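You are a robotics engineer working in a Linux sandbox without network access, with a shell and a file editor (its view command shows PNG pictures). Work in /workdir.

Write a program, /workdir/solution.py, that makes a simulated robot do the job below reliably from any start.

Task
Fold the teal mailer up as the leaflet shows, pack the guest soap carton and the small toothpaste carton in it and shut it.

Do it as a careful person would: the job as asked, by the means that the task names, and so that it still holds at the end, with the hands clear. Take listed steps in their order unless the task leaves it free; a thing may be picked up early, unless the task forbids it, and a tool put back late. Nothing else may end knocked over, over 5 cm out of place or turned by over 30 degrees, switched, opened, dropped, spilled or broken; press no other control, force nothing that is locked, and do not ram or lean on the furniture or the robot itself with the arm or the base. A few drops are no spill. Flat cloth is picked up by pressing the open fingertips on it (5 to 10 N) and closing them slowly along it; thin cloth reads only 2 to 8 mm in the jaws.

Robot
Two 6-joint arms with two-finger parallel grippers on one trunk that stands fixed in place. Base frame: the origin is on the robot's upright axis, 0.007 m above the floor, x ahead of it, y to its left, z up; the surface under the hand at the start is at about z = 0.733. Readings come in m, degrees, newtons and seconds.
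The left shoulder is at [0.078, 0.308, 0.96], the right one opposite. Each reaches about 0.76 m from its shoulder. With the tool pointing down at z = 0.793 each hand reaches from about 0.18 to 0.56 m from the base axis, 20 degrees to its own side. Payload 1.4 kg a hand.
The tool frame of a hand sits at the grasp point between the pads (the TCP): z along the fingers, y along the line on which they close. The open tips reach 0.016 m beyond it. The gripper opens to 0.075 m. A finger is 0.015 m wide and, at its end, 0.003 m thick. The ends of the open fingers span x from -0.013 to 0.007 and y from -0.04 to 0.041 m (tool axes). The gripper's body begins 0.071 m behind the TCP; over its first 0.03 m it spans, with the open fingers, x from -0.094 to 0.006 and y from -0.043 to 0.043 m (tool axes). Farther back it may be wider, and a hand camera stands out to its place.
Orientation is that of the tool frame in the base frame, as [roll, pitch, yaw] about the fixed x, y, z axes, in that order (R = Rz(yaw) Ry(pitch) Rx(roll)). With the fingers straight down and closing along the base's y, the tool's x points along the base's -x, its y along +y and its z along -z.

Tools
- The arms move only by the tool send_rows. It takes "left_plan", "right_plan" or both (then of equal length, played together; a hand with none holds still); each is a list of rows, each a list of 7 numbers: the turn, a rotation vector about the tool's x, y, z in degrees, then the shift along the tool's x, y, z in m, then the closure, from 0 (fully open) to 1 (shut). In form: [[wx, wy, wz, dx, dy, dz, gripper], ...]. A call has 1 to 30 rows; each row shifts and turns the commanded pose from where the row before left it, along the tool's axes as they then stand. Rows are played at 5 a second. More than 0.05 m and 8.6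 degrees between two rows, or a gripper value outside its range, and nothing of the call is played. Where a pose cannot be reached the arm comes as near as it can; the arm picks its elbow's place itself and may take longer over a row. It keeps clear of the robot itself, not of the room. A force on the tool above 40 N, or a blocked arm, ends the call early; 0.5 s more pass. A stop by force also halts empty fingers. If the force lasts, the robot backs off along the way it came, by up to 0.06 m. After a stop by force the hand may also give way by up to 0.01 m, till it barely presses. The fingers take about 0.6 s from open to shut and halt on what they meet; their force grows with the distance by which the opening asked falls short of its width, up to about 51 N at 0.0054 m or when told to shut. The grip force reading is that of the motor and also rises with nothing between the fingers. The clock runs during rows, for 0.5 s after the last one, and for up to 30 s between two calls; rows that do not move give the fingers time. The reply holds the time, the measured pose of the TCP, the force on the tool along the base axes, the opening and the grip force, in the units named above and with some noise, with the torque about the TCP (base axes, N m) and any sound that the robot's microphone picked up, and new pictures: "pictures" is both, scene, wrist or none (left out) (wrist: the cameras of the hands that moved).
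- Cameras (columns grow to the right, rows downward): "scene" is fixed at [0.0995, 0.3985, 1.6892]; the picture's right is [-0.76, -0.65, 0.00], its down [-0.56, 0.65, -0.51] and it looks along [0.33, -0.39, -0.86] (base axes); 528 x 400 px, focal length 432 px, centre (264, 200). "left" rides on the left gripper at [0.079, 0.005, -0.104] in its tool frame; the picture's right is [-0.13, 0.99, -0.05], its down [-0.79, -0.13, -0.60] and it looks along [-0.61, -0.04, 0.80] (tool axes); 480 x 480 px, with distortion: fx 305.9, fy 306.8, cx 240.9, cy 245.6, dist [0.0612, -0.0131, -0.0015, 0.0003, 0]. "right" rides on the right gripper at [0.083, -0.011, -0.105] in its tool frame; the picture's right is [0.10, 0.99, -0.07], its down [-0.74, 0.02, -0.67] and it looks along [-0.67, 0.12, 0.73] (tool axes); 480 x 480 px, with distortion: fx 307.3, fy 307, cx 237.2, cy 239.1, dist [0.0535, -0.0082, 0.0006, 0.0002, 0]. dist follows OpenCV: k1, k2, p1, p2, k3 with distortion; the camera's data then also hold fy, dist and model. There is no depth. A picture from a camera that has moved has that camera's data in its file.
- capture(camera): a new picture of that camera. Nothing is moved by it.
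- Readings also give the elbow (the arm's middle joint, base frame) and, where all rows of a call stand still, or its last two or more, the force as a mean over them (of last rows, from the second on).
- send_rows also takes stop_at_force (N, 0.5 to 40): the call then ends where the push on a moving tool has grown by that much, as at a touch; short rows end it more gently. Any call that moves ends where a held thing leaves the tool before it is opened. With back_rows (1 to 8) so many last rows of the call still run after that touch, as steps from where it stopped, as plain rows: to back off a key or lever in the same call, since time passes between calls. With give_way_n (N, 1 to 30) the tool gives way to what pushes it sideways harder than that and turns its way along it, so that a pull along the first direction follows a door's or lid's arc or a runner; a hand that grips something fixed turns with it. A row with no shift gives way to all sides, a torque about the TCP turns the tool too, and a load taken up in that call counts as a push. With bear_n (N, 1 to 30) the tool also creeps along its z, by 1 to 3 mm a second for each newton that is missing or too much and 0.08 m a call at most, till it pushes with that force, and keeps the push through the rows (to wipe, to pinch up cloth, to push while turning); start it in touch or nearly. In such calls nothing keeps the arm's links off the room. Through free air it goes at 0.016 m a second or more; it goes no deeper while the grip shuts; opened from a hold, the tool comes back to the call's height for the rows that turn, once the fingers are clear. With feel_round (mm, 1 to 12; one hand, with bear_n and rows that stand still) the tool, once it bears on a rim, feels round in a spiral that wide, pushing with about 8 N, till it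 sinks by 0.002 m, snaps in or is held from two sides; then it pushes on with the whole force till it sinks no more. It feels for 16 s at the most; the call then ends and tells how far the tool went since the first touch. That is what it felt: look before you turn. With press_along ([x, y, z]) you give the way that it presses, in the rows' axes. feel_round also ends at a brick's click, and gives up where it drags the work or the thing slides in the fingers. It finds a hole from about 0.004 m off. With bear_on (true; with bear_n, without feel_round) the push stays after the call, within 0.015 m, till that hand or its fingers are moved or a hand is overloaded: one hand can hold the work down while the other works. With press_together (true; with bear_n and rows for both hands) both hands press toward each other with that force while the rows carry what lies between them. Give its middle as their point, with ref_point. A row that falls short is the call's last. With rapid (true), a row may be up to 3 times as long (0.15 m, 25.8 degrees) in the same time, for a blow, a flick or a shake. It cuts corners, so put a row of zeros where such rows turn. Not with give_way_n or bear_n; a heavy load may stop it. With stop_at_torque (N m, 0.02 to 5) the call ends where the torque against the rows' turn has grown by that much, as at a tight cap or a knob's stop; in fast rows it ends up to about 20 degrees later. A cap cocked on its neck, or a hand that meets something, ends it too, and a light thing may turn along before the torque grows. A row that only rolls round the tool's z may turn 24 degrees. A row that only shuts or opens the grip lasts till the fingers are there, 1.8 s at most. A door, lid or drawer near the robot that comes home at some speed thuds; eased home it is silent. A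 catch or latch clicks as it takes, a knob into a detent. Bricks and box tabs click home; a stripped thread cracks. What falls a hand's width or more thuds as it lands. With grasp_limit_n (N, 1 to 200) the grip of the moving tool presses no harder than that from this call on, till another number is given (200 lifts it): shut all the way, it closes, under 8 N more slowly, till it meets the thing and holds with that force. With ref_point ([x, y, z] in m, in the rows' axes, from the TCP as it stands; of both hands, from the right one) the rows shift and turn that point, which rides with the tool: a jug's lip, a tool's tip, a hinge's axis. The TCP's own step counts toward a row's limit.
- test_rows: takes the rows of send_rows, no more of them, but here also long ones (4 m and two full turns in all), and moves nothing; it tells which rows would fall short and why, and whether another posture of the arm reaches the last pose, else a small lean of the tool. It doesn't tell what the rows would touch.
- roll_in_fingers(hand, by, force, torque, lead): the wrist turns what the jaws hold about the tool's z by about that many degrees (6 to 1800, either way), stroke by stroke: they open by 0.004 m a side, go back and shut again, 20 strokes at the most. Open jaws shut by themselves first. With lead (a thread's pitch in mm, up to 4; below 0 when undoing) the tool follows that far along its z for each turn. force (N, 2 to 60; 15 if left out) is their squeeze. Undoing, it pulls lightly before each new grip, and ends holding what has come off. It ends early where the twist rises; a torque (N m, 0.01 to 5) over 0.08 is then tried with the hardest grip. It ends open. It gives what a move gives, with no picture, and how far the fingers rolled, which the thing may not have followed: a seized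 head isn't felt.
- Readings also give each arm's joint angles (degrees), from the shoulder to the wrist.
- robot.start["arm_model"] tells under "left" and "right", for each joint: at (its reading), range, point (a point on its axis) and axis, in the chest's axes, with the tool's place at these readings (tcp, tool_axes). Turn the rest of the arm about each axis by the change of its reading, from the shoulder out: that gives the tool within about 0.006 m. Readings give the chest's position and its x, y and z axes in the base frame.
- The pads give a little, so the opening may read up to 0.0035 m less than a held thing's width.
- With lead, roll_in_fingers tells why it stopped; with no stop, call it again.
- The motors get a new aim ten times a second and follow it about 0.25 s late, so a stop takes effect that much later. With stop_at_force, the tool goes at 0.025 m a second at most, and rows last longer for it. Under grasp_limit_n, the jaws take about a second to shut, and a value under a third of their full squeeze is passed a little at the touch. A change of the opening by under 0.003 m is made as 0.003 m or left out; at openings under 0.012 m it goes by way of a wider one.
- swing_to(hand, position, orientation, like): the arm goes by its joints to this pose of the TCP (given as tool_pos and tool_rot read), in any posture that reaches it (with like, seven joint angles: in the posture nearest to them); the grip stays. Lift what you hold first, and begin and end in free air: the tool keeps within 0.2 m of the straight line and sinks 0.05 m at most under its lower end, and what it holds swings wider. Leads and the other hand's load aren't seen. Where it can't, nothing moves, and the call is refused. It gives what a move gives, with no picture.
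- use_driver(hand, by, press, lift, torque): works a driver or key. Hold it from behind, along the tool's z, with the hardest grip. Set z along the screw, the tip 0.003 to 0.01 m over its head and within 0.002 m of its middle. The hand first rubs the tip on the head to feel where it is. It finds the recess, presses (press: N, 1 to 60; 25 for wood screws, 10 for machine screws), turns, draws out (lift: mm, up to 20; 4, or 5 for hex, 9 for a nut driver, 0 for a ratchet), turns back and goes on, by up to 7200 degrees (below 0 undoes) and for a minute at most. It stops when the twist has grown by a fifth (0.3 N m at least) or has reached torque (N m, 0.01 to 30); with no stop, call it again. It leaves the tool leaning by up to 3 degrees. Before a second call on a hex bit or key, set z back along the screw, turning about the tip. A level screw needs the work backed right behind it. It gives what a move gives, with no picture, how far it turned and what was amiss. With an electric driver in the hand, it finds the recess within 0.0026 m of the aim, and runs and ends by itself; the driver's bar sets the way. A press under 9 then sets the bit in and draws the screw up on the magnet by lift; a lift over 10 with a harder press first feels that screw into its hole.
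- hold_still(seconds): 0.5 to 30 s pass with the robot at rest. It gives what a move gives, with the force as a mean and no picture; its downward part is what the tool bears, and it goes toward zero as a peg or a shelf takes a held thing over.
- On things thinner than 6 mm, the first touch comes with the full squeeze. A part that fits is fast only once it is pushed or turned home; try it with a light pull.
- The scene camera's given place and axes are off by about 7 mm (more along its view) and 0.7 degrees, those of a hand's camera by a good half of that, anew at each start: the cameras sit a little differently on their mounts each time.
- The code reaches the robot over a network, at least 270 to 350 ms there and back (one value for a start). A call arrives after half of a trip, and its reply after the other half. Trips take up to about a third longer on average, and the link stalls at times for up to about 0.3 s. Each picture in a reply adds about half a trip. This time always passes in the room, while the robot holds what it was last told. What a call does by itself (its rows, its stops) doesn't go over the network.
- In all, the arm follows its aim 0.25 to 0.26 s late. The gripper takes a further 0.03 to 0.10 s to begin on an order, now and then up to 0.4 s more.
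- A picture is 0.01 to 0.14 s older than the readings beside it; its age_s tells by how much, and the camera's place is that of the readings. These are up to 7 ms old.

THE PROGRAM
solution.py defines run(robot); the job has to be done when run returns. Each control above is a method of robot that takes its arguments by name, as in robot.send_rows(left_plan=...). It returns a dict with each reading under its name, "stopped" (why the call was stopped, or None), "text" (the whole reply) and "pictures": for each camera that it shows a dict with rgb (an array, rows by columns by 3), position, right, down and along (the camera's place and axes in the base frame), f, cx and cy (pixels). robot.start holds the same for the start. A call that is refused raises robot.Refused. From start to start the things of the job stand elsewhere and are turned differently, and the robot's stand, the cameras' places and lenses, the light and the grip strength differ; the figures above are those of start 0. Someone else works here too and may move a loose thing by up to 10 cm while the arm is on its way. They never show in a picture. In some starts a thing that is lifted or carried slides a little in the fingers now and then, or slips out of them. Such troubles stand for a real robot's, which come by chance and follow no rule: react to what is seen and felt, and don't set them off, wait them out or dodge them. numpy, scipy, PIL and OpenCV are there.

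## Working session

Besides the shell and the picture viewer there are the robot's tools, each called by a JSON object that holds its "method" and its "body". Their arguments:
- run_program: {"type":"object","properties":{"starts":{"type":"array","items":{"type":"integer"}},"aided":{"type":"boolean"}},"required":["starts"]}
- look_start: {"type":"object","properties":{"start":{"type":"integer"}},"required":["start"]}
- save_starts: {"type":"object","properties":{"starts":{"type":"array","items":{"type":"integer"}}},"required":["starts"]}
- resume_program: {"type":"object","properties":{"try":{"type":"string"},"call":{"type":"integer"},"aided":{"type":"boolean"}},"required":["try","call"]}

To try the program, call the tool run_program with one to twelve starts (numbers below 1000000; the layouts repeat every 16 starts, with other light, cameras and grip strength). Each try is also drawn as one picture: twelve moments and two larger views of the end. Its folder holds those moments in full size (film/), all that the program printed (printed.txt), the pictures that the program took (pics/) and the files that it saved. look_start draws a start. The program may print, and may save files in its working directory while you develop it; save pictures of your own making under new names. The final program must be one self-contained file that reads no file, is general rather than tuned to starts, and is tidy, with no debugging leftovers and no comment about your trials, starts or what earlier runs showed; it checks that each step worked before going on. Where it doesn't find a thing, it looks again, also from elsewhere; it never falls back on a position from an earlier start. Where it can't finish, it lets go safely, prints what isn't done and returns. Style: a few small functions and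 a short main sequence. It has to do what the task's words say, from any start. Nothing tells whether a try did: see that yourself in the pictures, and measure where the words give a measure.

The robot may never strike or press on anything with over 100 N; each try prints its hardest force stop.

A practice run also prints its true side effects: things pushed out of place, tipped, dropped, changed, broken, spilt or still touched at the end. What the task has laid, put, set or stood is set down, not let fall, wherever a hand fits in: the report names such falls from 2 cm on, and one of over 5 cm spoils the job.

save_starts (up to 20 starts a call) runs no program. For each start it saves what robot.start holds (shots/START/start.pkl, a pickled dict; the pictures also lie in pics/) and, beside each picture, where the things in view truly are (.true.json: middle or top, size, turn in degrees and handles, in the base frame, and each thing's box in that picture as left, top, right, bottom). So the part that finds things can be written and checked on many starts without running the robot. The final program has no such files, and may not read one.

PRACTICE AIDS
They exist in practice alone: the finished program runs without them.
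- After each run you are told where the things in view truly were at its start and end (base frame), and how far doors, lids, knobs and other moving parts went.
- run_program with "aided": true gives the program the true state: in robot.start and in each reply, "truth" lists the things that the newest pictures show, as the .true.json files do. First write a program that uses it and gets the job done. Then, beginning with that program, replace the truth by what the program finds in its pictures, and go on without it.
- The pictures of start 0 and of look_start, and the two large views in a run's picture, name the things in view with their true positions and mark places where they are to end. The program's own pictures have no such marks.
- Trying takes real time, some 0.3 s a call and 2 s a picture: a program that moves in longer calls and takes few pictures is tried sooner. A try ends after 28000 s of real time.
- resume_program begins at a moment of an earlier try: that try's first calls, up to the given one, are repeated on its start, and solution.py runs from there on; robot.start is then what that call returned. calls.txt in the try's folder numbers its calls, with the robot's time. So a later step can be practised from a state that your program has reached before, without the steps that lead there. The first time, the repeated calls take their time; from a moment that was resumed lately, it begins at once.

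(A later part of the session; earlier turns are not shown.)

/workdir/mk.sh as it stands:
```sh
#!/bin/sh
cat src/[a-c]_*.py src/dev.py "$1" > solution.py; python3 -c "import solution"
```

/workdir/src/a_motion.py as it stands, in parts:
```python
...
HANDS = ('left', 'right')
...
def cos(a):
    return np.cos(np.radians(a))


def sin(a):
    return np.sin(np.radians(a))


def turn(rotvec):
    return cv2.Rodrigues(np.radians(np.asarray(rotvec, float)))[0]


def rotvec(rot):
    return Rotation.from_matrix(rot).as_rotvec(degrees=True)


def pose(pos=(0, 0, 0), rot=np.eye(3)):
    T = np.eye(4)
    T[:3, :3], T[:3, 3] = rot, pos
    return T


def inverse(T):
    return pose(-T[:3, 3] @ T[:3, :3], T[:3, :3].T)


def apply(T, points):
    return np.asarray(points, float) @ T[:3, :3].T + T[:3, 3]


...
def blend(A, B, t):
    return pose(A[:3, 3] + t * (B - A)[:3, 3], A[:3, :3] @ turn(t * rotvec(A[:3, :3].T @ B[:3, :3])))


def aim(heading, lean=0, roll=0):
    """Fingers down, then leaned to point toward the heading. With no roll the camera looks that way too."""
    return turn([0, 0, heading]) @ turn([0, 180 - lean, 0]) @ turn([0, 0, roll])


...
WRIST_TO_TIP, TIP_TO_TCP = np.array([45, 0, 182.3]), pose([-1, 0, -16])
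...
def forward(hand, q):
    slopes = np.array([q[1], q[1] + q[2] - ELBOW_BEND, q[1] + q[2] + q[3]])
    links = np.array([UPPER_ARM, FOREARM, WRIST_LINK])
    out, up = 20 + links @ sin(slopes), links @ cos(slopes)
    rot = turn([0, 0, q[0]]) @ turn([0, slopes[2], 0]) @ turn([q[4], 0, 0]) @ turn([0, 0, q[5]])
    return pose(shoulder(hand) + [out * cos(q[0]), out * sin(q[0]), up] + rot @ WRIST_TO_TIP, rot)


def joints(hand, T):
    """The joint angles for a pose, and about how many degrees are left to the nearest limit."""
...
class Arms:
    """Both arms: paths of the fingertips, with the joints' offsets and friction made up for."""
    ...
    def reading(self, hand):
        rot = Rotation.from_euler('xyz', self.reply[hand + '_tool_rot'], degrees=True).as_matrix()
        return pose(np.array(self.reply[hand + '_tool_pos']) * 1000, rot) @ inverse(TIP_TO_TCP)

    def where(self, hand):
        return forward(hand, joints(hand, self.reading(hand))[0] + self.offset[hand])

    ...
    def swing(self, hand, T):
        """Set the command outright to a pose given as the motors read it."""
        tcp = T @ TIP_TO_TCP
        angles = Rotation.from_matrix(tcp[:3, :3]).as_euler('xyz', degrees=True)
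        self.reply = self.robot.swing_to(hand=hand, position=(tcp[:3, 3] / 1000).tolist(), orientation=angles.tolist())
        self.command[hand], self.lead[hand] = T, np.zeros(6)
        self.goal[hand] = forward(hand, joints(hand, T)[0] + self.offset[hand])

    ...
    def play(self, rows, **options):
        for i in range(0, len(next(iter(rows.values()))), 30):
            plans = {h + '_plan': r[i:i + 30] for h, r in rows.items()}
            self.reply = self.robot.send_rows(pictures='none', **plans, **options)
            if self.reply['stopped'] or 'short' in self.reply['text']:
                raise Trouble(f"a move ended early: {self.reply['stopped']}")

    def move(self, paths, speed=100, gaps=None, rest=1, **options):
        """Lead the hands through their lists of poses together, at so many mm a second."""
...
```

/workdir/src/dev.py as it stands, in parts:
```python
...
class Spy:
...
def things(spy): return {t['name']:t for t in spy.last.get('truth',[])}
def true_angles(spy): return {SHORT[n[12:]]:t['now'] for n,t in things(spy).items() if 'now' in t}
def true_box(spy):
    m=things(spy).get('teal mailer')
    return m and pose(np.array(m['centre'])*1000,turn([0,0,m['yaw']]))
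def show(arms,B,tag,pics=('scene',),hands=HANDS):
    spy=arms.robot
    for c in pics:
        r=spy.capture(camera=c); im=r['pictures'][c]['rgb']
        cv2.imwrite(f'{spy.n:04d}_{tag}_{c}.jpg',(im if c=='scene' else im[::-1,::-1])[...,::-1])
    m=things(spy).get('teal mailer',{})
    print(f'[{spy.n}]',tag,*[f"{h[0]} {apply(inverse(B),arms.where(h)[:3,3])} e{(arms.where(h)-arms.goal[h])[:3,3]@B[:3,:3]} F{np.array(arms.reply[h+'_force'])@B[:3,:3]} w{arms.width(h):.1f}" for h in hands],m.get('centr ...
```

{"method": "run_program", "body": {"starts": [13], "aided": true}}

```text
start 13: the program ran to its end; ended at 42 s after 31 calls; force stops 0; side effects: gift box is still touched; picture: runs/007_start13/film.png
truly, at the start (base frame, m): teal mailer middle [0.405, -0.054, 0.738], turned -95.0 degrees; guest soap carton middle [0.573, 0.145, 0.746], turned 154.0 degrees; teal mailer inside top [0.409, -0.055, 0.74], turned -95.0 degrees; small toothpaste carton middle [0.376, -0.484, 0.746], turned -82.0 degrees; teal mailer right inner wall middle [0.387, -0.248, 0.738], turned to 0.0 degrees (shut 90.0, open 0.0); teal mailer right front ear middle [0.308, -0.161, 0.738], turned to -0.0 degrees (shut 90.0, open 0.0); teal mailer right wall top middle [0.39, -0.214, 0.738], turned to 0.0 degrees (shut 90.0, open 0.0); teal mailer right outer wall middle [0.393, -0.179, 0.738], turned to -0.0 degrees (shut 90.0, open 0.0); teal mailer right back ear middle [0.48, -0.177, 0.738], turned to 0.0 degrees (shut 90.0, open 0.0); teal mailer front wall middle [0.317, -0.046, 0.738], turned to 0.0 degrees (shut 90.0, open 0.0); teal mailer back wall middle [0.493, -0.063, 0.738], turned to -0.0 degrees (shut 90.0, open 0.0); teal mailer right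 lid wing middle [0.569, -0.175, 0.738], turned to 0.0 degrees (shut 90.0, open 0.0); teal mailer left front ear middle [0.329, 0.068, 0.738], turned to -0.0 degrees (shut 90.0, open 0.0); teal mailer lid middle [0.579, -0.071, 0.738], turned to -0.0 degrees (shut 90.0, open 0.0); teal mailer left inner wall middle [0.423, 0.139, 0.738], turned to 0.0 degrees (shut 90.0, open 0.0); teal mailer left outer wall middle [0.416, 0.07, 0.738], turned to -0.0 degrees (shut 90.0, open 0.0)
truly, at the end (base frame, m): teal mailer middle [0.405, -0.055, 0.738], turned -95.0 degrees; guest soap carton middle [0.573, 0.145, 0.746], turned 154.0 degrees; teal mailer inside top [0.409, -0.055, 0.74], turned -95.0 degrees; small toothpaste carton middle [0.376, -0.484, 0.746], turned -82.0 degrees; teal mailer left outer wall middle [0.417, 0.07, 0.739], turned to 0.0 degrees (shut 90.0, open 0.0); teal mailer front wall middle [0.318, -0.047, 0.739], turned to 0.0 degrees (shut 90.0, open 0.0); teal mailer left front ear middle [0.33, 0.068, 0.739], turned to 0.0 degrees (shut 90.0, open 0.0); teal mailer left wall top middle [0.42, 0.104, 0.739], turned to -0.0 degrees (shut 90.0, open 0.0); teal mailer back wall middle [0.493, -0.063, 0.738], turned to -0.0 degrees (shut 90.0, open 0.0); teal mailer left back ear middle [0.502, 0.052, 0.739], turned to 0.0 degrees (shut 90.0, open 0.0); teal mailer right inner wall middle [0.387, -0.248, 0.739], turned to 0.5 degrees (shut 90.0, open 0.0); teal mailer left inner wall middle [0.423, 0.139, 0.739], turned to -0.0 degrees (shut 90.0, open 0.0); teal mailer right wall top middle [0.39, -0.214, 0.739], turned to 0.3 degrees (shut 90.0, open 0.0); teal mailer right outer wall middle [0.393, -0.179, 0.738], turned to -0.0 degrees (shut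 90.0, open 0.0); teal mailer left lid wing middle [0.589, 0.034, 0.738], turned to 0.0 degrees (shut 90.0, open 0.0); teal mailer lid middle [0.579, -0.071, 0.738], turned to 0.0 degrees (shut 90.0, open 0.0)
truly, parts that move: teal mailer right inner wall turns from 90 (shut) to 0 (open) degrees: 0 at the start, 0 to 3 on the way, 0.5 at the end; teal mailer right front ear turns from 90 (shut) to 0 (open) degrees: -0 at the start, -0 to -0 on the way, 0 at the end; teal mailer right wall top turns from 90 (shut) to 0 (open) degrees: 0 at the start, 0 to 3.3 on the way, 0.3 at the end; teal mailer right outer wall turns from 90 (shut) to 0 (open) degrees: -0 at the start, -0 to 3.5 on the way, -0 at the end; teal mailer right back ear turns from 90 (shut) to 0 (open) degrees: 0 at the start, 0 to 0 on the way, 0 at the end; teal mailer front wall turns from 90 (shut) to 0 (open) degrees: 0 at the start, 0 to 0 on the way, 0 at the end; teal mailer back wall turns from 90 (shut) to 0 (open) degrees: -0 at the start, -0 to -0 on the way, -0 at the end; teal mailer right lid wing turns from 90 (shut) to 0 (open) degrees: 0 at the start, 0 to 0 on the way, 0 at the end
[-0. -1. -0.]
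[4] z10 r [226.6  -1.1  16.1] e[-0.4 -1.1 -1.4] F[ 0.9 -0.   0.6] w30.7 [0.405, -0.054, 0.738] -95.0 0 
[5] z2 r [225.3  -2.6   7.7] e[-1.7 -2.6 -1.8] F[ 0.4 -0.7  2. ] w30.7 [0.405, -0.054, 0.738] -95.0 0 
[6] z0 r [225.4  -2.4   7.6] e[-1.6 -2.4  0.1] F[2.1 0.4 4. ] w30.7 [0.405, -0.054, 0.738] -95.0 0 
[7] z-2 r [225.4  -2.3   7.5] e[-1.6 -2.3  2. ] F[ 1.1 -0.3  3.7] w30.7 [0.405, -0.054, 0.738] -95.0 0 
[8] z-4 r [225.4  -2.3   7.4] e[-1.6 -2.3  3.9] F[ 2.2 -0.3  5.5] w30.7 [0.405, -0.054, 0.738] -95.0 0 
finger offset [-13.    0.    7.5]
[10] x230 r [217.2   0.7   7.6] e[0.2 0.7 2.1] F[2.2 3.2 0.3] w30.7 [0.405, -0.054, 0.738] -95.0 0 
[12] x225 r [212.8   1.4   7.9] e[0.8 1.4 2.4] F[2.5 3.3 0.8] w30.7 [0.405, -0.055, 0.738] -95.0 0 
[14] x220 r [209.4   2.1   7.8] e[2.3 2.1 2.3] F[ 3.6  3.9 -0.1] w30.7 [0.405, -0.055, 0.738] -95.0 0 
[16] x215 r [209.    1.9   7.7] e[7.  1.9 2.2] F[4.  2.4 0.7] w30.7 [0.405, -0.055, 0.738] -95.0 0 
[17] c [0.405, -0.055, 0.738] -95.0 0 
[19] a5 r [208.7   0.8   9. ] e[ 6.9  0.8 -3. ] F[ 3.2  0.8 -1.9] w30.7 [0.405, -0.055, 0.738] -95.0 0 
[21] a10 r [208.5   0.7  14. ] e[ 7.2  0.7 -2.5] F[ 3.9 -0.5 -1.8] w30.7 [0.405, -0.055, 0.738] -95.0 0 innerR=1 outerR=2 topR=1
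[23] a20 r [207.5   1.   22.9] e[ 8.7  1.  -2.3] F[ 4.3  0.  -2.3] w31.0 [0.405, -0.055, 0.738] -95.0 0 innerR=3 outerR=4 topR=3
[25] a40 r [189.   -1.2  40.9] e[-0.8 -1.2  0. ] F[-0.   0.3 -1.4] w30.7 [0.405, -0.055, 0.738] -95.0 0 
[27] a60 r [173.8  -2.2  52.8] e[-2.2 -2.2  0.2] F[ 0.6 -0.6 -2.5] w30.7 [0.405, -0.055, 0.738] -95.0 0 
[29] d [0.405, -0.055, 0.738] -95.0 0 
[31] e r [228.5  -1.8 117.4] e[ 1.5 -1.8 -0.1] F[-0.6 -0.1 -1.7] w30.7 [0.405, -0.055, 0.738] -95.0 0
```

```bash
cd /workdir; cat > crop.py <<'E'
import sys,glob,os
from PIL import Image,ImageDraw
d=sys.argv[1]; d=sorted(glob.glob(f'runs/{d}*'))[-1] if d!='L' else sorted(glob.glob('runs/*'),key=lambda s:int(s[5:].split('_')[0]))[-1]
cols=int(sys.argv[2]); box=eval(sys.argv[3]); k=float(sys.argv[4]); fs=[]
for n in sys.argv[5:]: fs+=sorted(glob.glob(f'{d}/{n}.jpg'))
w,h=int((box[2]-box[0])*k),int((box[3]-box[1])*k)
W=Image.new('RGB',(w*cols,h*((len(fs)+cols-1)//cols)))
for i,f in enumerate(fs):
    im=Image.open(f).crop(box).point(lambda v:int(255*(v/255)**.65)).resize((w,h),Image.LANCZOS); ImageDraw.Draw(im).text((3,3),os.path.basename(f),fill=(255,255,0)); W.paste(im,((i%cols)*w,(i//cols)*h))
W.save('v/a.png')
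E
python3 crop.py L 4 "(170,190,310,310)" 2.6 '*_c_right' '*_a5_right' '*_a10_right' '*_a20_right'
```

```text
(no output)
```

View /workdir/v/a.png

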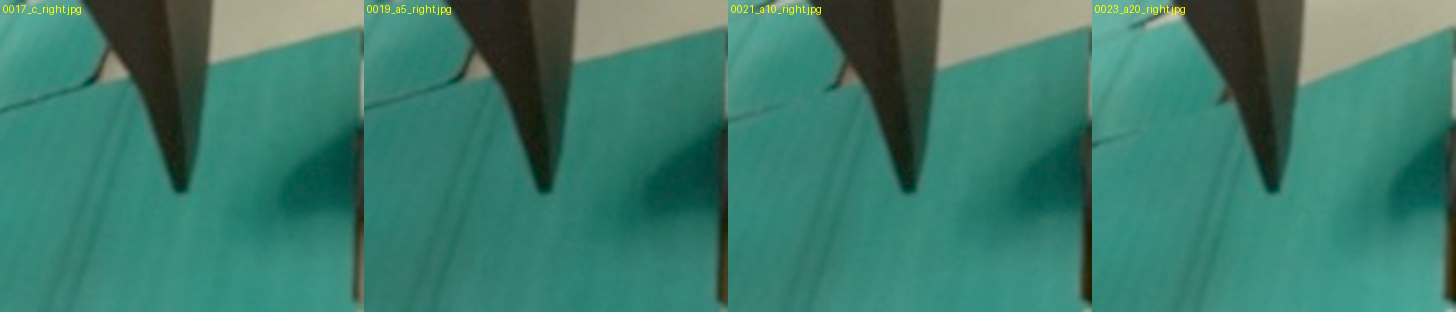

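```bash
cd /workdir; python3 crop.py L 4 "(275,215,345,290)" 5 '*_c_right' '*_a5_right' '*_a10_right' '*_a20_right'
```

```text
(no output)
```

View /workdir/v/a.png

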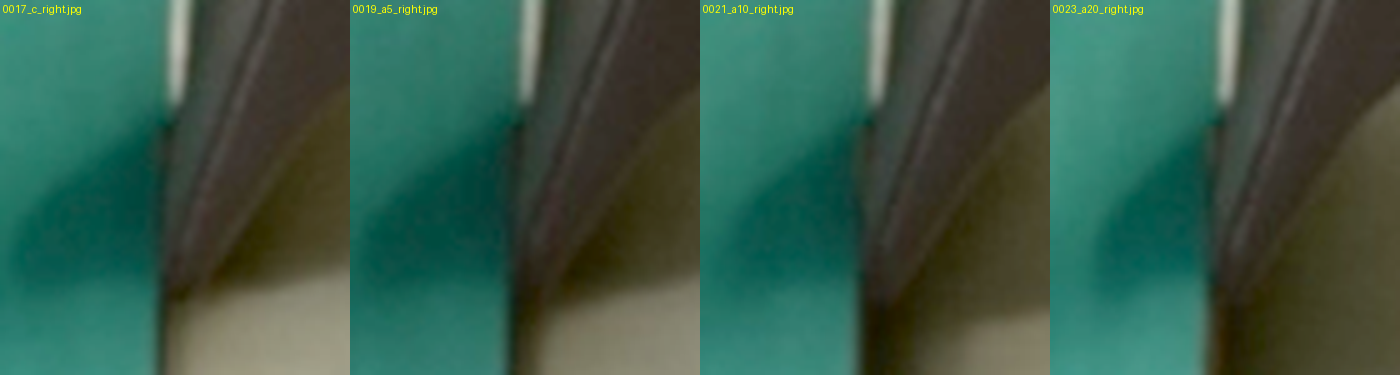

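```bash
cd /workdir; cat > e4.py <<'E'
def run(robot):
    arms=Arms(Spy(robot))
    arms.offset={'left':np.array([-0.9,-1.2,2.1,-2.5,-2.2,-1.8]),'right':np.array([-0.3,-0.9,1.3,-1.3,-0.2,1.1])}
    B=pose([405,-54.3,738.2],turn([0,0,-95.4]))
    for h in HANDS: arms.swing(h,arms.reading(h))
    P=lambda p,R:B@pose(p,R)
    G=30
    F=lambda p,R:B@pose(p,R)@pose([0,G/2*np.sign(R[2,1]),0])
    RL=aim(0,35); RR=aim(180,30,90)
    arms.move({'left':P([-65,0,60],RL),'right':F([245,0,40],RR)},gaps={'left':60,'right':G})
    arms.move({'left':P([-65,0,-12],RL),'right':F([238,0,-3],RR)},speed=50)
    arms.move({'right':F([214,0,-4],RR)},speed=30); show(arms,B,'x',(),['right'])
    arms.move({'right':[F([160+52*cos(a),0,60*sin(a)],aim(180,30+a/3,90)) for a in range(10,61,10)]},speed=60); show(arms,B,'up',('right',),['right'])
    arms.move({'right':F([240,0,110],RR)},speed=60); show(arms,B,'rel',('scene',),['right'])
    RF=aim(90,30,90)
    arms.move({'right':[F([40,-130,60],RF),F([40,-130,-3],RF)]})
    arms.move({'right':F([40,-108,-4],RF)},speed=30); show(arms,B,'fx',('right',),['right'])
    arms.move({'right':[F([40,-56.6-50*cos(a),54*sin(a)],aim(90,30+a/3,90)) for a in range(10,51,10)]},speed=60); show(arms,B,'fup',('right',),['right'])
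    arms.move({'right':F([40,-130,100],RF)},speed=60); show(arms,B,'frel',('scene',),['right'])
E
./mk.sh e4.py
```

```text
(no output)
```

{"method": "run_program", "body": {"starts": [13], "aided": true}}

```text
start 13: the program crashed; ended at 19 s after 9 calls; force stops 0; side effects: gift box is still touched; picture: runs/008_start13/film.png
truly, at the start (base frame, m): teal mailer middle [0.405, -0.054, 0.738], turned -95.0 degrees; guest soap carton middle [0.573, 0.145, 0.746], turned 154.0 degrees; teal mailer inside top [0.409, -0.055, 0.74], turned -95.0 degrees; small toothpaste carton middle [0.376, -0.484, 0.746], turned -82.0 degrees; teal mailer right inner wall middle [0.387, -0.248, 0.738], turned to 0.0 degrees (shut 90.0, open 0.0); teal mailer right front ear middle [0.308, -0.161, 0.738], turned to -0.0 degrees (shut 90.0, open 0.0); teal mailer right wall top middle [0.39, -0.214, 0.738], turned to 0.0 degrees (shut 90.0, open 0.0); teal mailer right outer wall middle [0.393, -0.179, 0.738], turned to -0.0 degrees (shut 90.0, open 0.0); teal mailer right back ear middle [0.48, -0.177, 0.738], turned to 0.0 degrees (shut 90.0, open 0.0); teal mailer front wall middle [0.317, -0.046, 0.738], turned to 0.0 degrees (shut 90.0, open 0.0); teal mailer back wall middle [0.493, -0.063, 0.738], turned to -0.0 degrees (shut 90.0, open 0.0); teal mailer right lid wing middle [0.569, -0.175, 0.738], turned to 0.0 degrees (shut 90.0, open 0.0); teal mailer left front ear middle [0.329, 0.068, 0.738], turned to -0.0 degrees (shut 90.0, open 0.0); teal mailer lid middle [0.579, -0.071, 0.738], turned to -0.0 degrees (shut 90.0, open 0.0); teal mailer left inner wall middle [0.423, 0.139, 0.738], turned to 0.0 degrees (shut 90.0, open 0.0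); teal mailer left outer wall middle [0.416, 0.07, 0.738], turned to -0.0 degrees (shut 90.0, open 0.0)
truly, at the end (base frame, m): teal mailer middle [0.406, -0.058, 0.738], turned -95.0 degrees; guest soap carton middle [0.573, 0.145, 0.746], turned 154.0 degrees; teal mailer inside top [0.41, -0.058, 0.74], turned -95.0 degrees; small toothpaste carton middle [0.376, -0.484, 0.746], turned -82.0 degrees; teal mailer left outer wall middle [0.418, 0.067, 0.739], turned to 0.0 degrees (shut 90.0, open 0.0); teal mailer left wall top middle [0.421, 0.101, 0.739], turned to -0.0 degrees (shut 90.0, open 0.0); teal mailer left front ear middle [0.331, 0.065, 0.739], turned to 0.0 degrees (shut 90.0, open 0.0); teal mailer left back ear middle [0.503, 0.049, 0.739], turned to 0.0 degrees (shut 90.0, open 0.0); teal mailer front wall middle [0.319, -0.049, 0.739], turned to 0.0 degrees (shut 90.0, open 0.0); teal mailer back wall middle [0.494, -0.066, 0.738], turned to -0.0 degrees (shut 90.0, open 0.0); teal mailer left inner wall middle [0.424, 0.136, 0.739], turned to -0.0 degrees (shut 90.0, open 0.0); teal mailer right inner wall middle [0.387, -0.251, 0.739], turned to 0.9 degrees (shut 90.0, open 0.0); teal mailer right wall top middle [0.391, -0.217, 0.739], turned to 0.8 degrees (shut 90.0, open 0.0); teal mailer right outer wall middle [0.394, -0.182, 0.739], turned to 0.0 degrees (shut 90.0, open 0.0); teal mailer left lid wing middle [0.59, 0.03, 0.739], turned to 0.0 degrees (shut 90.0, open 0.0); teal mailer lid middle [0.58, -0.074, 0.738], turned to 0.0 degrees (shut 90.0, open 0.0)
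truly, parts that move: teal mailer right inner wall turns from 90 (shut) to 0 (open) degrees: 0 at the start, 0 to 0.9 on the way, 0.9 at the end; teal mailer right front ear turns from 90 (shut) to 0 (open) degrees: -0 at the start, -0 to -0 on the way, 0 at the end; teal mailer right wall top turns from 90 (shut) to 0 (open) degrees: 0 at the start, 0 to 0.8 on the way, 0.8 at the end; teal mailer right outer wall turns from 90 (shut) to 0 (open) degrees: -0 at the start, -0 to -0 on the way, 0 at the end; teal mailer right back ear turns from 90 (shut) to 0 (open) degrees: 0 at the start, 0 to 0 on the way, 0 at the end; teal mailer front wall turns from 90 (shut) to 0 (open) degrees: 0 at the start, 0 to 0 on the way, 0 at the end; teal mailer back wall turns from 90 (shut) to 0 (open) degrees: -0 at the start, -0 to -0 on the way, -0 at the end; teal mailer right lid wing turns from 90 (shut) to 0 (open) degrees: 0 at the start, 0 to 0 on the way, 0 at the end
[5] x r [210.9   2.1   7.6] e[9.9 2.1 4.1] F[5.6 1.5 3.2] w30.7 [0.406, -0.057, 0.738] -95.0 0 
[7] up r [178.3   0.6  62.3] e[ 1.9  0.6 -1.1] F[-1.5 -2.8  0.9] w30.7 [0.406, -0.057, 0.738] -95.0 0 innerR=1 topR=1
[9] rel r [226.6  -0.4 118.7] e[-0.4 -0.4  1.2] F[-0.4 -1.  -0.8] w30.7 [0.406, -0.058, 0.738] -95.0 0 innerR=1 topR=1
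Traceback (most recent call last):
  File "solution.py", line 214, in run
    arms.move({'right':[F([40,-130,60],RF),F([40,-130,-3],RF)]})
    ~~~~~~~~~^^^^^^^^^^^^^^^^^^^^^^^^^^^^^^^^^^^^^^^^^^^^^^^^^^^
  File "solution.py", line 163, in move
    rows[h].append(self.row(h, blend(A, B, t), gaps[h]))
                   ~~~~~~~~^^^^^^^^^^^^^^^^^^^^^^^^^^^^
  File "solution.py", line 138, in row
    raise Trouble(f'the {hand} hand cannot reach {T[:3, 3].round()} {q.round()}')
<run_path>.Trouble: the right hand cannot reach [ 298. -109.  812.] [ 42.  -4. 155.   3.  17. 122.]
```

```bash
cd /workdir; python3 - <<'E'
s=open('src/dev.py').read()
a=s.index('def true_box'); b=s.index('def show')
s=s[:a]+'''def true_box(spy):
    T=things(spy); m=T.get('teal mailer')
    A=[];W=[]
    if m: A.append((0,0));W.append(m['centre'])
    for n,p in(('front wall',(0,-56.6)),('back wall',(0,56.6)),('right outer wall',(93,0)),('left outer wall',(-93,0))):
        t=T.get('teal mailer '+n)
        if t:
            A.append(p);W.append(t['pivot'])
    if len(A)<2: return m and pose(np.array(m['centre'])*1000,turn([0,0,m['yaw']]))
    A=np.array(A)@[1,1j]; z=np.mean(W,0)[2]*1000; W=np.array(W)@[1000,1000j,0]
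    r=np.vdot(A-A.mean(),W-W.mean())+(1e4*np.exp(1j*np.radians(m['yaw'])) if m else 0); r/=abs(r); c=W.mean()-r*A.mean()
    return pose([c.real,c.imag,z],turn([0,0,np.degrees(np.angle(r))]))
'''+s[b:]
open('src/dev.py','w').write(s)
E
cat > e4.py <<'E'
def run(robot):
    arms=Arms(Spy(robot)); spy=arms.robot
    arms.offset={'left':np.array([-0.9,-1.2,2.1,-2.5,-2.2,-1.8]),'right':np.array([-0.3,-0.9,1.3,-1.3,-0.2,1.1])}
    B=pose([405,-54.3,738.2],turn([0,0,-95.4]))
    for h in HANDS: arms.swing(h,arms.reading(h))
    P=lambda p,R:B@pose(p,R)
    G=30
    F=lambda p,R:B@pose(p,R)@pose([0,G/2*np.sign(R[2,1]),0])
    RL=aim(0,20)
    arms.move({'left':P([-65,0,60],RL),'right':F([245,0,60],aim(180,30,90))},gaps={'left':60,'right':G})
    arms.move({'left':P([-65,0,3],RL)},speed=50)
    arms.move({'left':P([-70,0,-20],RL)},speed=50); show(arms,B,'hold',(),['left'])
    for name,edge,y,hinge,lean,push,press in(('innerR',225,0,130,12,20,2),('fearR',143.5,-85,90,20,20,2),('bearR',143.5,80,90,45,25,10),('innerR',225,0,130,55,25,10)):
        R=aim(180,lean,90); B=true_box(spy); B[2,3]=738.2
        def rep(t):
            print(t,apply(inverse(B),(arms.where('right')@pose([0,-G/2*np.sign(R[2,1]),0]))[:3,3]),np.array(arms.reply['right_force'])@B[:3,:3],{k:v for k,v in true_angles(spy).items() if abs(v)>.3},(inverse(B)@true_box(spy))[:2,3])
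        print('==',name,lean,push)
        arms.move({'right':[F([edge+10,y,60],R),F([edge+10,y,10],R)]})
        arms.move({'right':[F([edge+10,y,-press],R),F([edge-push,y,-press],R)]},speed=25); rep('push')
        for z in(4,10,18,26,34):
            arms.move({'right':F([hinge+np.sqrt((edge-hinge)**2-z*z)-push,y,z],R)},speed=15); rep(z)
        arms.move({'right':[F([edge+10,y,40],R),F([edge+10,y,60],R)]},speed=60); rep('rel')
E
./mk.sh e4.py
```

```text
(no output)
```

{"method": "run_program", "body": {"starts": [13], "aided": true}}

```text
start 13: the program ran to its end; ended at 81 s after 37 calls; force stops 0; side effects: gift box is still touched; picture: runs/009_start13/film.png
truly, at the start (base frame, m): teal mailer middle [0.405, -0.054, 0.738], turned -95.0 degrees; guest soap carton middle [0.573, 0.145, 0.746], turned 154.0 degrees; teal mailer inside top [0.409, -0.055, 0.74], turned -95.0 degrees; small toothpaste carton middle [0.376, -0.484, 0.746], turned -82.0 degrees; teal mailer right inner wall middle [0.387, -0.248, 0.738], turned to 0.0 degrees (shut 90.0, open 0.0); teal mailer right front ear middle [0.308, -0.161, 0.738], turned to -0.0 degrees (shut 90.0, open 0.0); teal mailer right wall top middle [0.39, -0.214, 0.738], turned to 0.0 degrees (shut 90.0, open 0.0); teal mailer right outer wall middle [0.393, -0.179, 0.738], turned to -0.0 degrees (shut 90.0, open 0.0); teal mailer right back ear middle [0.48, -0.177, 0.738], turned to 0.0 degrees (shut 90.0, open 0.0); teal mailer front wall middle [0.317, -0.046, 0.738], turned to 0.0 degrees (shut 90.0, open 0.0); teal mailer back wall middle [0.493, -0.063, 0.738], turned to -0.0 degrees (shut 90.0, open 0.0); teal mailer right lid wing middle [0.569, -0.175,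 0.738], turned to 0.0 degrees (shut 90.0, open 0.0); teal mailer left front ear middle [0.329, 0.068, 0.738], turned to -0.0 degrees (shut 90.0, open 0.0); teal mailer lid middle [0.579, -0.071, 0.738], turned to -0.0 degrees (shut 90.0, open 0.0); teal mailer left inner wall middle [0.423, 0.139, 0.738], turned to 0.0 degrees (shut 90.0, open 0.0); teal mailer left outer wall middle [0.416, 0.07, 0.738], turned to -0.0 degrees (shut 90.0, open 0.0)
truly, at the end (base frame, m): teal mailer middle [0.411, -0.049, 0.738], turned -94.0 degrees; guest soap carton middle [0.573, 0.145, 0.746], turned 154.0 degrees; teal mailer inside top [0.415, -0.049, 0.74], turned -94.0 degrees; small toothpaste carton middle [0.376, -0.484, 0.746], turned -82.0 degrees; teal mailer left outer wall middle [0.42, 0.076, 0.739], turned to 0.0 degrees (shut 90.0, open 0.0); teal mailer left wall top middle [0.422, 0.11, 0.739], turned to -0.0 degrees (shut 90.0, open 0.0); teal mailer right inner wall middle [0.397, -0.243, 0.74], turned to 1.3 degrees (shut 90.0, open 0.0); teal mailer left front ear middle [0.333, 0.072, 0.739], turned to 0.0 degrees (shut 90.0, open 0.0); teal mailer left back ear middle [0.505, 0.06, 0.739], turned to 0.0 degrees (shut 90.0, open 0.0); teal mailer front wall middle [0.323, -0.043, 0.739], turned to 0.0 degrees (shut 90.0, open 0.0); teal mailer back wall middle [0.499, -0.055, 0.738], turned to -0.0 degrees (shut 90.0, open 0.0); teal mailer right wall top middle [0.4, -0.209, 0.739], turned to 1.2 degrees (shut 90.0, open 0.0); teal mailer left inner wall middle [0.425, 0.145, 0.739], turned to -0.0 degrees (shut 90.0, open 0.0); teal mailer right outer wall middle [0.402, -0.174, 0.738], turned to -0.0 degrees (shut 90.0, open 0.0); teal mailer right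 back ear middle [0.489, -0.17, 0.739], turned to 0.0 degrees (shut 90.0, open 0.0); teal mailer right front ear middle [0.316, -0.158, 0.739], turned to 0.8 degrees (shut 90.0, open 0.0)
truly, parts that move: teal mailer right inner wall turns from 90 (shut) to 0 (open) degrees: 0 at the start, 0 to 7.6 on the way, 1.3 at the end; teal mailer right front ear turns from 90 (shut) to 0 (open) degrees: -0 at the start, -0 to 0.9 on the way, 0.8 at the end; teal mailer right wall top turns from 90 (shut) to 0 (open) degrees: 0 at the start, -0.1 to 8.1 on the way, 1.2 at the end; teal mailer right outer wall turns from 90 (shut) to 0 (open) degrees: -0 at the start, -0 to 7.1 on the way, -0 at the end; teal mailer right back ear turns from 90 (shut) to 0 (open) degrees: 0 at the start, 0 to 0.1 on the way, 0 at the end; teal mailer front wall turns from 90 (shut) to 0 (open) degrees: 0 at the start, 0 to 0 on the way, 0 at the end; teal mailer back wall turns from 90 (shut) to 0 (open) degrees: -0 at the start, -0 to -0 on the way, -0 at the end; teal mailer right lid wing turns from 90 (shut) to 0 (open) degrees: 0 at the start, 0 to 0 on the way, 0 at the end
[5] hold l [-66.2  -2.1   2.6] e[ 3.8 -2.1 22.6] F[-0.8 -2.5 15.8] w60.0 [0.405, -0.055, 0.738] -95.0 0 
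== innerR 12 20
push [221.4  -1.1  -1.2] [ 4.6 -4.2  3.1] {} [0. 0.]
4 [221.5  -1.    1.5] [ 3.7  1.7 -1.7] {'outerR': 0.8} [0. 0.]
10 [221.1  -1.3   8. ] [ 4.1 -0.3 -2. ] {'innerR': 1.1, 'topR': 1.3, 'outerR': 2.6} [0. 0.]
18 [220.6  -1.2  16. ] [ 4.5 -0.7 -1. ] {'innerR': 2.9, 'topR': 3.3, 'outerR': 4.1} [0. 0.]
26 [218.8  -1.1  24.1] [ 4.4  1.3 -2.2] {'innerR': 5.2, 'topR': 5.6, 'outerR': 5.7} [0. 0.]
34 [216.3  -0.7  32.7] [ 3.7  0.4 -2. ] {'innerR': 7.6, 'topR': 8.1, 'outerR': 7.1} [0. 0.]
rel [239.1   0.6  60.8] [-0.7 -0.3 -2.3] {} [0. 0.]
== fearR 20 20
push [151.9 -89.1  -0.8] [ 9.4 -1.4 10.8] {} [0.2 0. ]
4 [139.  -87.5   0.8] [ 2.8  0.7 -1.2] {} [-0.2 -0. ]
10 [128.6 -87.    9.4] [ 0.   0.  -0.8] {'fearR': 0.9} [-0.2 -0. ]
18 [125.2 -83.4  17.5] [ 0.5 -0.7 -1.8] {'fearR': 0.9} [-0.2 -0. ]
26 [121.5 -83.8  25.9] [ 1.3 -0.5 -1.9] {'fearR': 0.9} [-0.2 -0. ]
34 [114.9 -84.7  33.6] [ 0.1  0.6 -2.6] {'fearR': 0.9} [-0.2  0.2]
rel [155.2 -82.6  62.7] [ 0.1 -0.1 -2.2] {'fearR': 0.9} [-0.2  0.2]
== bearR 45 25
push [135.5  88.2   1.6] [8.8 1.4 5.8] {} [-0.7  2.9]
4 [135.5  88.1   2.2] [6.4 4.5 0.1] {} [-0.7  2.9]
10 [135.9  85.4   2.7] [ 5.2  5.1 -1. ] {} [-0.7  3.1]
18 [116.9  76.4  11.7] [ 0.5  4.5 -1.6] {} [-0.7  3.1]
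26 [115.4  76.3  19.5] [ 0.6  2.6 -1.2] {} [-0.7  3.1]
34 [109.5  76.1  28. ] [ 0.6  0.6 -1.5] {} [-0.7  3.1]
rel [156.7  80.3  60.5] [ 0.6  0.4 -1.4] {} [-0.7  3.1]
== innerR 55 25
push [216.3   8.5   1.3] [9.9 2.5 5.8] {'fearR': 0.8} [-4.1  1.9]
4 [215.4   8.1   2.4] [ 8.8  3.3 -0.8] {'fearR': 0.8} [-5.1  1.8]
10 [215.5   8.    3.6] [ 7.3  3.  -2.8] {'outerR': 0.4, 'fearR': 0.8} [-5.1  1.8]
18 [196.5  -3.6  16.6] [ 1.5  3.2 -1.6] {'innerR': 1.3, 'topR': 1.2, 'fearR': 0.8} [-5.1  1.8]
26 [195.3  -3.4  24.4] [ 1.9  2.8 -1.5] {'innerR': 1.3, 'topR': 1.2, 'fearR': 0.8} [-5.1  1.8]
34 [193.9  -3.2  32.2] [ 2.3  2.3 -2.5] {'innerR': 1.3, 'topR': 1.2, 'fearR': 0.8} [-5.1  1.8]
rel [239.1   1.7  61.7] [ 0.  -0.5 -1.3] {'innerR': 1.3, 'topR': 1.2, 'fearR': 0.8} [-5.2  2. ]
```

```bash
cd /workdir; cat > e4.py <<'E'
def run(robot):
    arms=Arms(Spy(robot)); spy=arms.robot
    arms.offset={'left':np.array([-0.9,-1.2,2.1,-2.5,-2.2,-1.8]),'right':np.array([-0.3,-0.9,1.3,-1.3,-0.2,1.1])}
    B=pose([405,-54.3,738.2],turn([0,0,-95.4]))
    for h in HANDS: arms.swing(h,arms.reading(h))
    P=lambda p,R:B@pose(p,R)
    G=40
    F=lambda p,hd,lean,roll:B@pose(p,aim(hd,lean,roll))@pose([0,G/2*np.sign(roll),0])
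    def rep(t,roll):
        print(t,apply(inverse(B),(arms.where('right')@pose([0,-G/2*np.sign(roll),0]))[:3,3]),np.array(arms.reply['right_force'])@B[:3,:3],*[f'{k}={v}' for k,v in true_angles(spy).items() if abs(v)>1.5],(inverse(B)@true_box(spy))[:3,3])
    RL=aim(0,30)
    arms.move({'left':P([-70,10,60],RL),'right':F([245,0,60],180,10,90)},gaps={'left':60,'right':G})
    arms.move({'left':P([-70,10,3],RL)},speed=50)
    arms.move({'left':P([-75,10,-20],RL)},speed=50); show(arms,B,'hold',(),['left'])
    arms.move({'right':[F([60,-126,60],90,10,-90),F([60,-126,10],90,10,-90)]}); show(arms,B,'f',('scene','right'),[])
    arms.move({'right':[F([60,-124,-2],90,10,-90),F([60,-112,-2],90,10,-90),F([60,-100,0],90,10,-90)]},speed=20); rep('push',-90)
    for a in(5,10,20,30,45,60,75,90):
        arms.move({'right':F([60,-56.6-44*cos(a),52*sin(a)],90,10-a/4,-90)},speed=15); rep(a,-90)
    arms.move({'right':F([60,-60,100],90,0,-90)},speed=40); rep('rel',-90)
    arms.move({'right':[F([233,0,100],180,10,90),F([233,0,10],180,10,90)]}); show(arms,B,'s',('scene',),[])
    arms.move({'right':[F([233,0,-2],180,10,90),F([220,0,-2],180,10,90),F([205,0,0],180,10,90)]},speed=20); rep('push',90)
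    for a in(3,8,14,20,27,34,42):
        e=np.array([93+63*cos(a)+6.7*cos(2*a)+62*cos(3*a),0,63*sin(a)+6.7*sin(2*a)+62*sin(3*a)])
        arms.move({'right':F(e-[14*cos(2*a),0,6*sin(2*a)],180,10-a/2,90)},speed=15); rep(a,90)
    arms.move({'right':F([150,0,160],180,0,90)},speed=40); rep('rel',90); show(arms,B,'e',('scene',),[])
E
./mk.sh e4.py
```

```text
(no output)
```

{"method": "run_program", "body": {"starts": [13], "aided": true}}

```text
start 13: the program ran to its end; ended at 73 s after 30 calls; force stops 0; side effects: gift box is still touched; picture: runs/010_start13/film.png
truly, at the start (base frame, m): teal mailer middle [0.405, -0.054, 0.738], turned -95.0 degrees; guest soap carton middle [0.573, 0.145, 0.746], turned 154.0 degrees; teal mailer inside top [0.409, -0.055, 0.74], turned -95.0 degrees; small toothpaste carton middle [0.376, -0.484, 0.746], turned -82.0 degrees; teal mailer right inner wall middle [0.387, -0.248, 0.738], turned to 0.0 degrees (shut 90.0, open 0.0); teal mailer right front ear middle [0.308, -0.161, 0.738], turned to -0.0 degrees (shut 90.0, open 0.0); teal mailer right wall top middle [0.39, -0.214, 0.738], turned to 0.0 degrees (shut 90.0, open 0.0); teal mailer right outer wall middle [0.393, -0.179, 0.738], turned to -0.0 degrees (shut 90.0, open 0.0); teal mailer right back ear middle [0.48, -0.177, 0.738], turned to 0.0 degrees (shut 90.0, open 0.0); teal mailer front wall middle [0.317, -0.046, 0.738], turned to 0.0 degrees (shut 90.0, open 0.0); teal mailer back wall middle [0.493, -0.063, 0.738], turned to -0.0 degrees (shut 90.0, open 0.0); teal mailer right lid wing middle [0.569, -0.175, 0.738], turned to 0.0 degrees (shut 90.0, open 0.0); teal mailer left front ear middle [0.329, 0.068, 0.738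], turned to -0.0 degrees (shut 90.0, open 0.0); teal mailer lid middle [0.579, -0.071, 0.738], turned to -0.0 degrees (shut 90.0, open 0.0); teal mailer left inner wall middle [0.423, 0.139, 0.738], turned to 0.0 degrees (shut 90.0, open 0.0); teal mailer left outer wall middle [0.416, 0.07, 0.738], turned to -0.0 degrees (shut 90.0, open 0.0)
truly, at the end (base frame, m): teal mailer middle [0.416, -0.059, 0.738], turned -94.0 degrees; guest soap carton middle [0.573, 0.145, 0.746], turned 154.0 degrees; teal mailer inside top [0.42, -0.059, 0.74], turned -94.0 degrees; small toothpaste carton middle [0.376, -0.484, 0.746], turned -82.0 degrees; teal mailer left outer wall middle [0.424, 0.066, 0.739], turned to 0.0 degrees (shut 90.0, open 0.0); teal mailer left wall top middle [0.427, 0.1, 0.739], turned to -0.0 degrees (shut 90.0, open 0.0); teal mailer left back ear middle [0.51, 0.05, 0.739], turned to 0.0 degrees (shut 90.0, open 0.0); teal mailer left front ear middle [0.337, 0.061, 0.739], turned to 0.0 degrees (shut 90.0, open 0.0); teal mailer back wall middle [0.504, -0.065, 0.739], turned to 0.0 degrees (shut 90.0, open 0.0); teal mailer left inner wall middle [0.429, 0.135, 0.739], turned to -0.0 degrees (shut 90.0, open 0.0); teal mailer front wall middle [0.328, -0.053, 0.739], turned to 0.6 degrees (shut 90.0, open 0.0); teal mailer left lid wing middle [0.597, 0.034, 0.739], turned to 0.0 degrees (shut 90.0, open 0.0); teal mailer right outer wall middle [0.407, -0.184, 0.739], turned to 0.8 degrees (shut 90.0, open 0.0); teal mailer right wall top middle [0.405, -0.219, 0.739], turned to -0.3 degrees (shut 90.0, open 0.0); teal mailer lid middle [0.59, -0.071, 0.739], turned to -0.0 degrees (shut 90.0, open 0.0); teal mailer right inner wall middle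 [0.403, -0.253, 0.74], turned to -0.1 degrees (shut 90.0, open 0.0)
truly, parts that move: teal mailer right inner wall turns from 90 (shut) to 0 (open) degrees: 0 at the start, -0.1 to 7.7 on the way, -0.1 at the end; teal mailer right front ear turns from 90 (shut) to 0 (open) degrees: -0 at the start, -0 to -0 on the way, 0 at the end; teal mailer right wall top turns from 90 (shut) to 0 (open) degrees: 0 at the start, -0.3 to 8.2 on the way, -0.3 at the end; teal mailer right outer wall turns from 90 (shut) to 0 (open) degrees: -0 at the start, -0 to 6.7 on the way, 0.8 at the end; teal mailer right back ear turns from 90 (shut) to 0 (open) degrees: 0 at the start, 0 to 0 on the way, 0 at the end; teal mailer front wall turns from 90 (shut) to 0 (open) degrees: 0 at the start, 0 to 0.6 on the way, 0.6 at the end; teal mailer back wall turns from 90 (shut) to 0 (open) degrees: -0 at the start, -0 to -0 on the way, 0 at the end; teal mailer right lid wing turns from 90 (shut) to 0 (open) degrees: 0 at the start, 0 to 0 on the way, 0 at the end
[5] hold l [-70.7  10.4   3.4] e[ 4.3  0.4 23.4] F[-2.5 -3.9 13.3] w59.7 [0.406, -0.055, 0.738] -95.0 0 
[8] f [0.406, -0.055, 0.738] -95.0 0 
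push [  63.9 -125.8    0.4] [-0.3 -6.1  5.9] [1.2 1.3 0.2]
5 [  64.3 -112.5    2.7] [ 0.8 -1.9 -2.9] [2.1 4.  0.2]
10 [  60.1 -102.3    8.2] [-1.2 -1.3 -2. ] [ 2.3  4.8 -0.2]
20 [ 60.4 -98.9  16.7] [-0.  -0.8 -0.6] [ 2.3  4.8 -0.2]
30 [ 61.3 -95.9  23.9] [ 2.6 -1.6  0.7] [ 2.3  4.8 -0.2]
45 [ 63.8 -92.1  34.3] [ 2.4 -2.9  0.3] [ 2.2  5.  -0. ]
60 [ 67.7 -85.3  41.6] [ 2.4 -2.3 -0.2] [ 2.4  5.3 -0. ]
75 [ 68.7 -84.6  48.9] [ 2.8 -5.2 -0.1] [ 3.1  6.7 -0.2]
90 [ 70.8 -84.1  56.2] [ 2.7 -8.9  0.9] [ 3.5 10.8 -0. ]
rel [ 58.1 -61.2  98. ] [-1.3  2.6  0. ] [ 3.7 11.   0.2]
[20] s [0.416, -0.059, 0.738] -94.0 0 front=1
push [228.   -2.9  -0.8] [ 7.  -2.6  1.4] [ 3.7 11.   0.2]
3 [228.4  -2.7  10.3] [ 4.1 -0.6 -2.7] innerR=1.6 topR=1.9 outerR=2.8 [ 3.7 11.   0.2]
8 [223.8  -2.6  33. ] [ 4.8  0.5 -1.4] innerR=7.7 topR=8.2 outerR=6.7 [ 3.7 11.   0.2]
14 [195.9   0.1  56.8] [ 0.9  0.4 -2.8] [ 3.7 11.   0.2]
20 [177.  -2.  74.] [ 0.3 -0.3 -1.6] [ 3.7 11.  -0. ]
27 [154.7  -2.3  87.7] [ 1.1 -2.8  0.1] [ 3.7 11.  -0. ]
34 [128.8  -2.1  94.7] [ 1.6 -3.1 -0.5] [ 3.7 11.  -0. ]
42 [102.2  -1.5  92.6] [ 3.3 -4.  -0.3] [ 3.7 11.  -0. ]
rel [151.6  -1.4 158.9] [-1.1  4.2  0.2] [ 3.7 11.  -0. ]
[30] e [0.416, -0.059, 0.738] -94.0 0 front=1 outerR=1
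```

```bash
cd /workdir; cat > e5.py <<'E'
def run(robot):
    arms=Arms(Spy(robot)); spy=arms.robot
    for h in HANDS: arms.swing(h,arms.reading(h))
    T={'left':pose([400,330,736],aim(0,10)),'right':pose([480,-350,736],aim(0,0))}
    arms.move({h:pose([0,0,30])@T[h] for h in T},gaps={'left':0,'right':0})
    arms.move({h:pose([0,0,-3])@T[h] for h in T},speed=30)
    rng=np.random.default_rng(1); D=[]
    def jac(h,q):
        A=forward(h,q); return np.array([np.r_[(forward(h,q+d)-A)[:3,3]/1000,np.radians(rotvec(forward(h,q+d)[:3,:3]@A[:3,:3].T))] for d in np.eye(6)*.01]).T/np.radians(.01)
    for i in range(60):
        rows={}
        for h in T:
            fz=rng.uniform(12,26); F=np.r_[rng.uniform(-1,1,2)*fz*.33,-fz]
            q=joints(h,T[h])[0]; c=forward(h,q+np.degrees(jac(h,q)[:3].T@F/[80,80,80,15,10,10])); rows[h]=[]; c0=arms.command[h]
            for t in(.25,.5,.75,1,1):
                cc=blend(c0,c,t); st=inverse(arms.command[h]@TIP_TO_TCP)@cc@TIP_TO_TCP; arms.command[h]=cc
                rows[h].append([*rotvec(st[:3,:3]).tolist(),*(st[:3,3]/1000).tolist(),1.])
        arms.play(rows)
        D.append([[joints(h,arms.command[h])[0],joints(h,arms.reading(h))[0],np.r_[arms.reply[h+'_force'],arms.reply[h+'_ft_torque']],np.r_[arms.reading(h)[:3,3],0,0,0]] for h in T])
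        np.save('d.npy',D)
E
./mk.sh e5.py
```

```text
(no output)
```

{"method": "run_program", "body": {"starts": [13], "aided": true}}

```text
start 13: the program ran to its end; ended at 122 s after 64 calls; force stops 0; side effects: none; picture: runs/011_start13/film.png
truly, at the start (base frame, m): teal mailer middle [0.405, -0.054, 0.738], turned -95.0 degrees; guest soap carton middle [0.573, 0.145, 0.746], turned 154.0 degrees; teal mailer inside top [0.409, -0.055, 0.74], turned -95.0 degrees; small toothpaste carton middle [0.376, -0.484, 0.746], turned -82.0 degrees; teal mailer right inner wall middle [0.387, -0.248, 0.738], turned to 0.0 degrees (shut 90.0, open 0.0); teal mailer right front ear middle [0.308, -0.161, 0.738], turned to -0.0 degrees (shut 90.0, open 0.0); teal mailer right wall top middle [0.39, -0.214, 0.738], turned to 0.0 degrees (shut 90.0, open 0.0); teal mailer right outer wall middle [0.393, -0.179, 0.738], turned to -0.0 degrees (shut 90.0, open 0.0); teal mailer right back ear middle [0.48, -0.177, 0.738], turned to 0.0 degrees (shut 90.0, open 0.0); teal mailer front wall middle [0.317, -0.046, 0.738], turned to 0.0 degrees (shut 90.0, open 0.0); teal mailer back wall middle [0.493, -0.063, 0.738], turned to -0.0 degrees (shut 90.0, open 0.0); teal mailer right lid wing middle [0.569, -0.175, 0.738], turned to 0.0 degrees (shut 90.0, open 0.0); teal mailer left front ear middle [0.329, 0.068, 0.738], turned to -0.0 degrees (shut 90.0, open 0.0); teal mailer lid middle [0.579, -0.071, 0.738], turned to -0.0 degrees (shut 90.0, open 0.0); teal mailer left inner wall middle [0.423, 0.139, 0.738], turned to 0.0 degrees (shut 90.0, open 0.0); teal mailer left outer wall middle [0.416, 0.07, 0.738], turned to -0.0 degrees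 (shut 90.0, open 0.0)
truly, at the end (base frame, m): teal mailer middle [0.405, -0.054, 0.738], turned -95.0 degrees; guest soap carton middle [0.573, 0.145, 0.746], turned 154.0 degrees; teal mailer inside top [0.409, -0.055, 0.74], turned -95.0 degrees; small toothpaste carton middle [0.376, -0.484, 0.746], turned -82.0 degrees; teal mailer right inner wall middle [0.387, -0.248, 0.738], turned to 0.0 degrees (shut 90.0, open 0.0); teal mailer right wall top middle [0.39, -0.214, 0.738], turned to 0.0 degrees (shut 90.0, open 0.0); teal mailer right back ear middle [0.48, -0.177, 0.738], turned to 0.0 degrees (shut 90.0, open 0.0); teal mailer right outer wall middle [0.393, -0.179, 0.738], turned to -0.0 degrees (shut 90.0, open 0.0); teal mailer left inner wall middle [0.423, 0.139, 0.738], turned to 0.0 degrees (shut 90.0, open 0.0); teal mailer right lid wing middle [0.569, -0.175, 0.738], turned to 0.0 degrees (shut 90.0, open 0.0); teal mailer left wall top middle [0.42, 0.105, 0.738], turned to 0.0 degrees (shut 90.0, open 0.0); teal mailer right front ear middle [0.308, -0.161, 0.738], turned to -0.0 degrees (shut 90.0, open 0.0); teal mailer left outer wall middle [0.416, 0.07, 0.738], turned to -0.0 degrees (shut 90.0, open 0.0); teal mailer left front ear middle [0.329, 0.068, 0.738], turned to -0.0 degrees (shut 90.0, open 0.0); teal mailer back wall middle [0.493, -0.063, 0.738], turned to -0.0 degrees (shut 90.0, open 0.0); teal mailer lid middle [0.579, -0.071, 0.738], turned to -0.0 degrees (shut 90.0, open 0.0)
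truly, parts that move: teal mailer right inner wall turns from 90 (shut) to 0 (open) degrees: 0 at the start, 0 to 0 on the way, 0 at the end; teal mailer right front ear turns from 90 (shut) to 0 (open) degrees: -0 at the start, -0 to -0 on the way, -0 at the end; teal mailer right wall top turns from 90 (shut) to 0 (open) degrees: 0 at the start, 0 to 0 on the way, 0 at the end; teal mailer right outer wall turns from 90 (shut) to 0 (open) degrees: -0 at the start, -0 to -0 on the way, -0 at the end; teal mailer right back ear turns from 90 (shut) to 0 (open) degrees: 0 at the start, 0 to 0 on the way, 0 at the end; teal mailer front wall turns from 90 (shut) to 0 (open) degrees: 0 at the start, 0 to 0 on the way, 0 at the end; teal mailer back wall turns from 90 (shut) to 0 (open) degrees: -0 at the start, -0 to -0 on the way, -0 at the end; teal mailer right lid wing turns from 90 (shut) to 0 (open) degrees: 0 at the start, 0 to 0 on the way, 0 at the end
```

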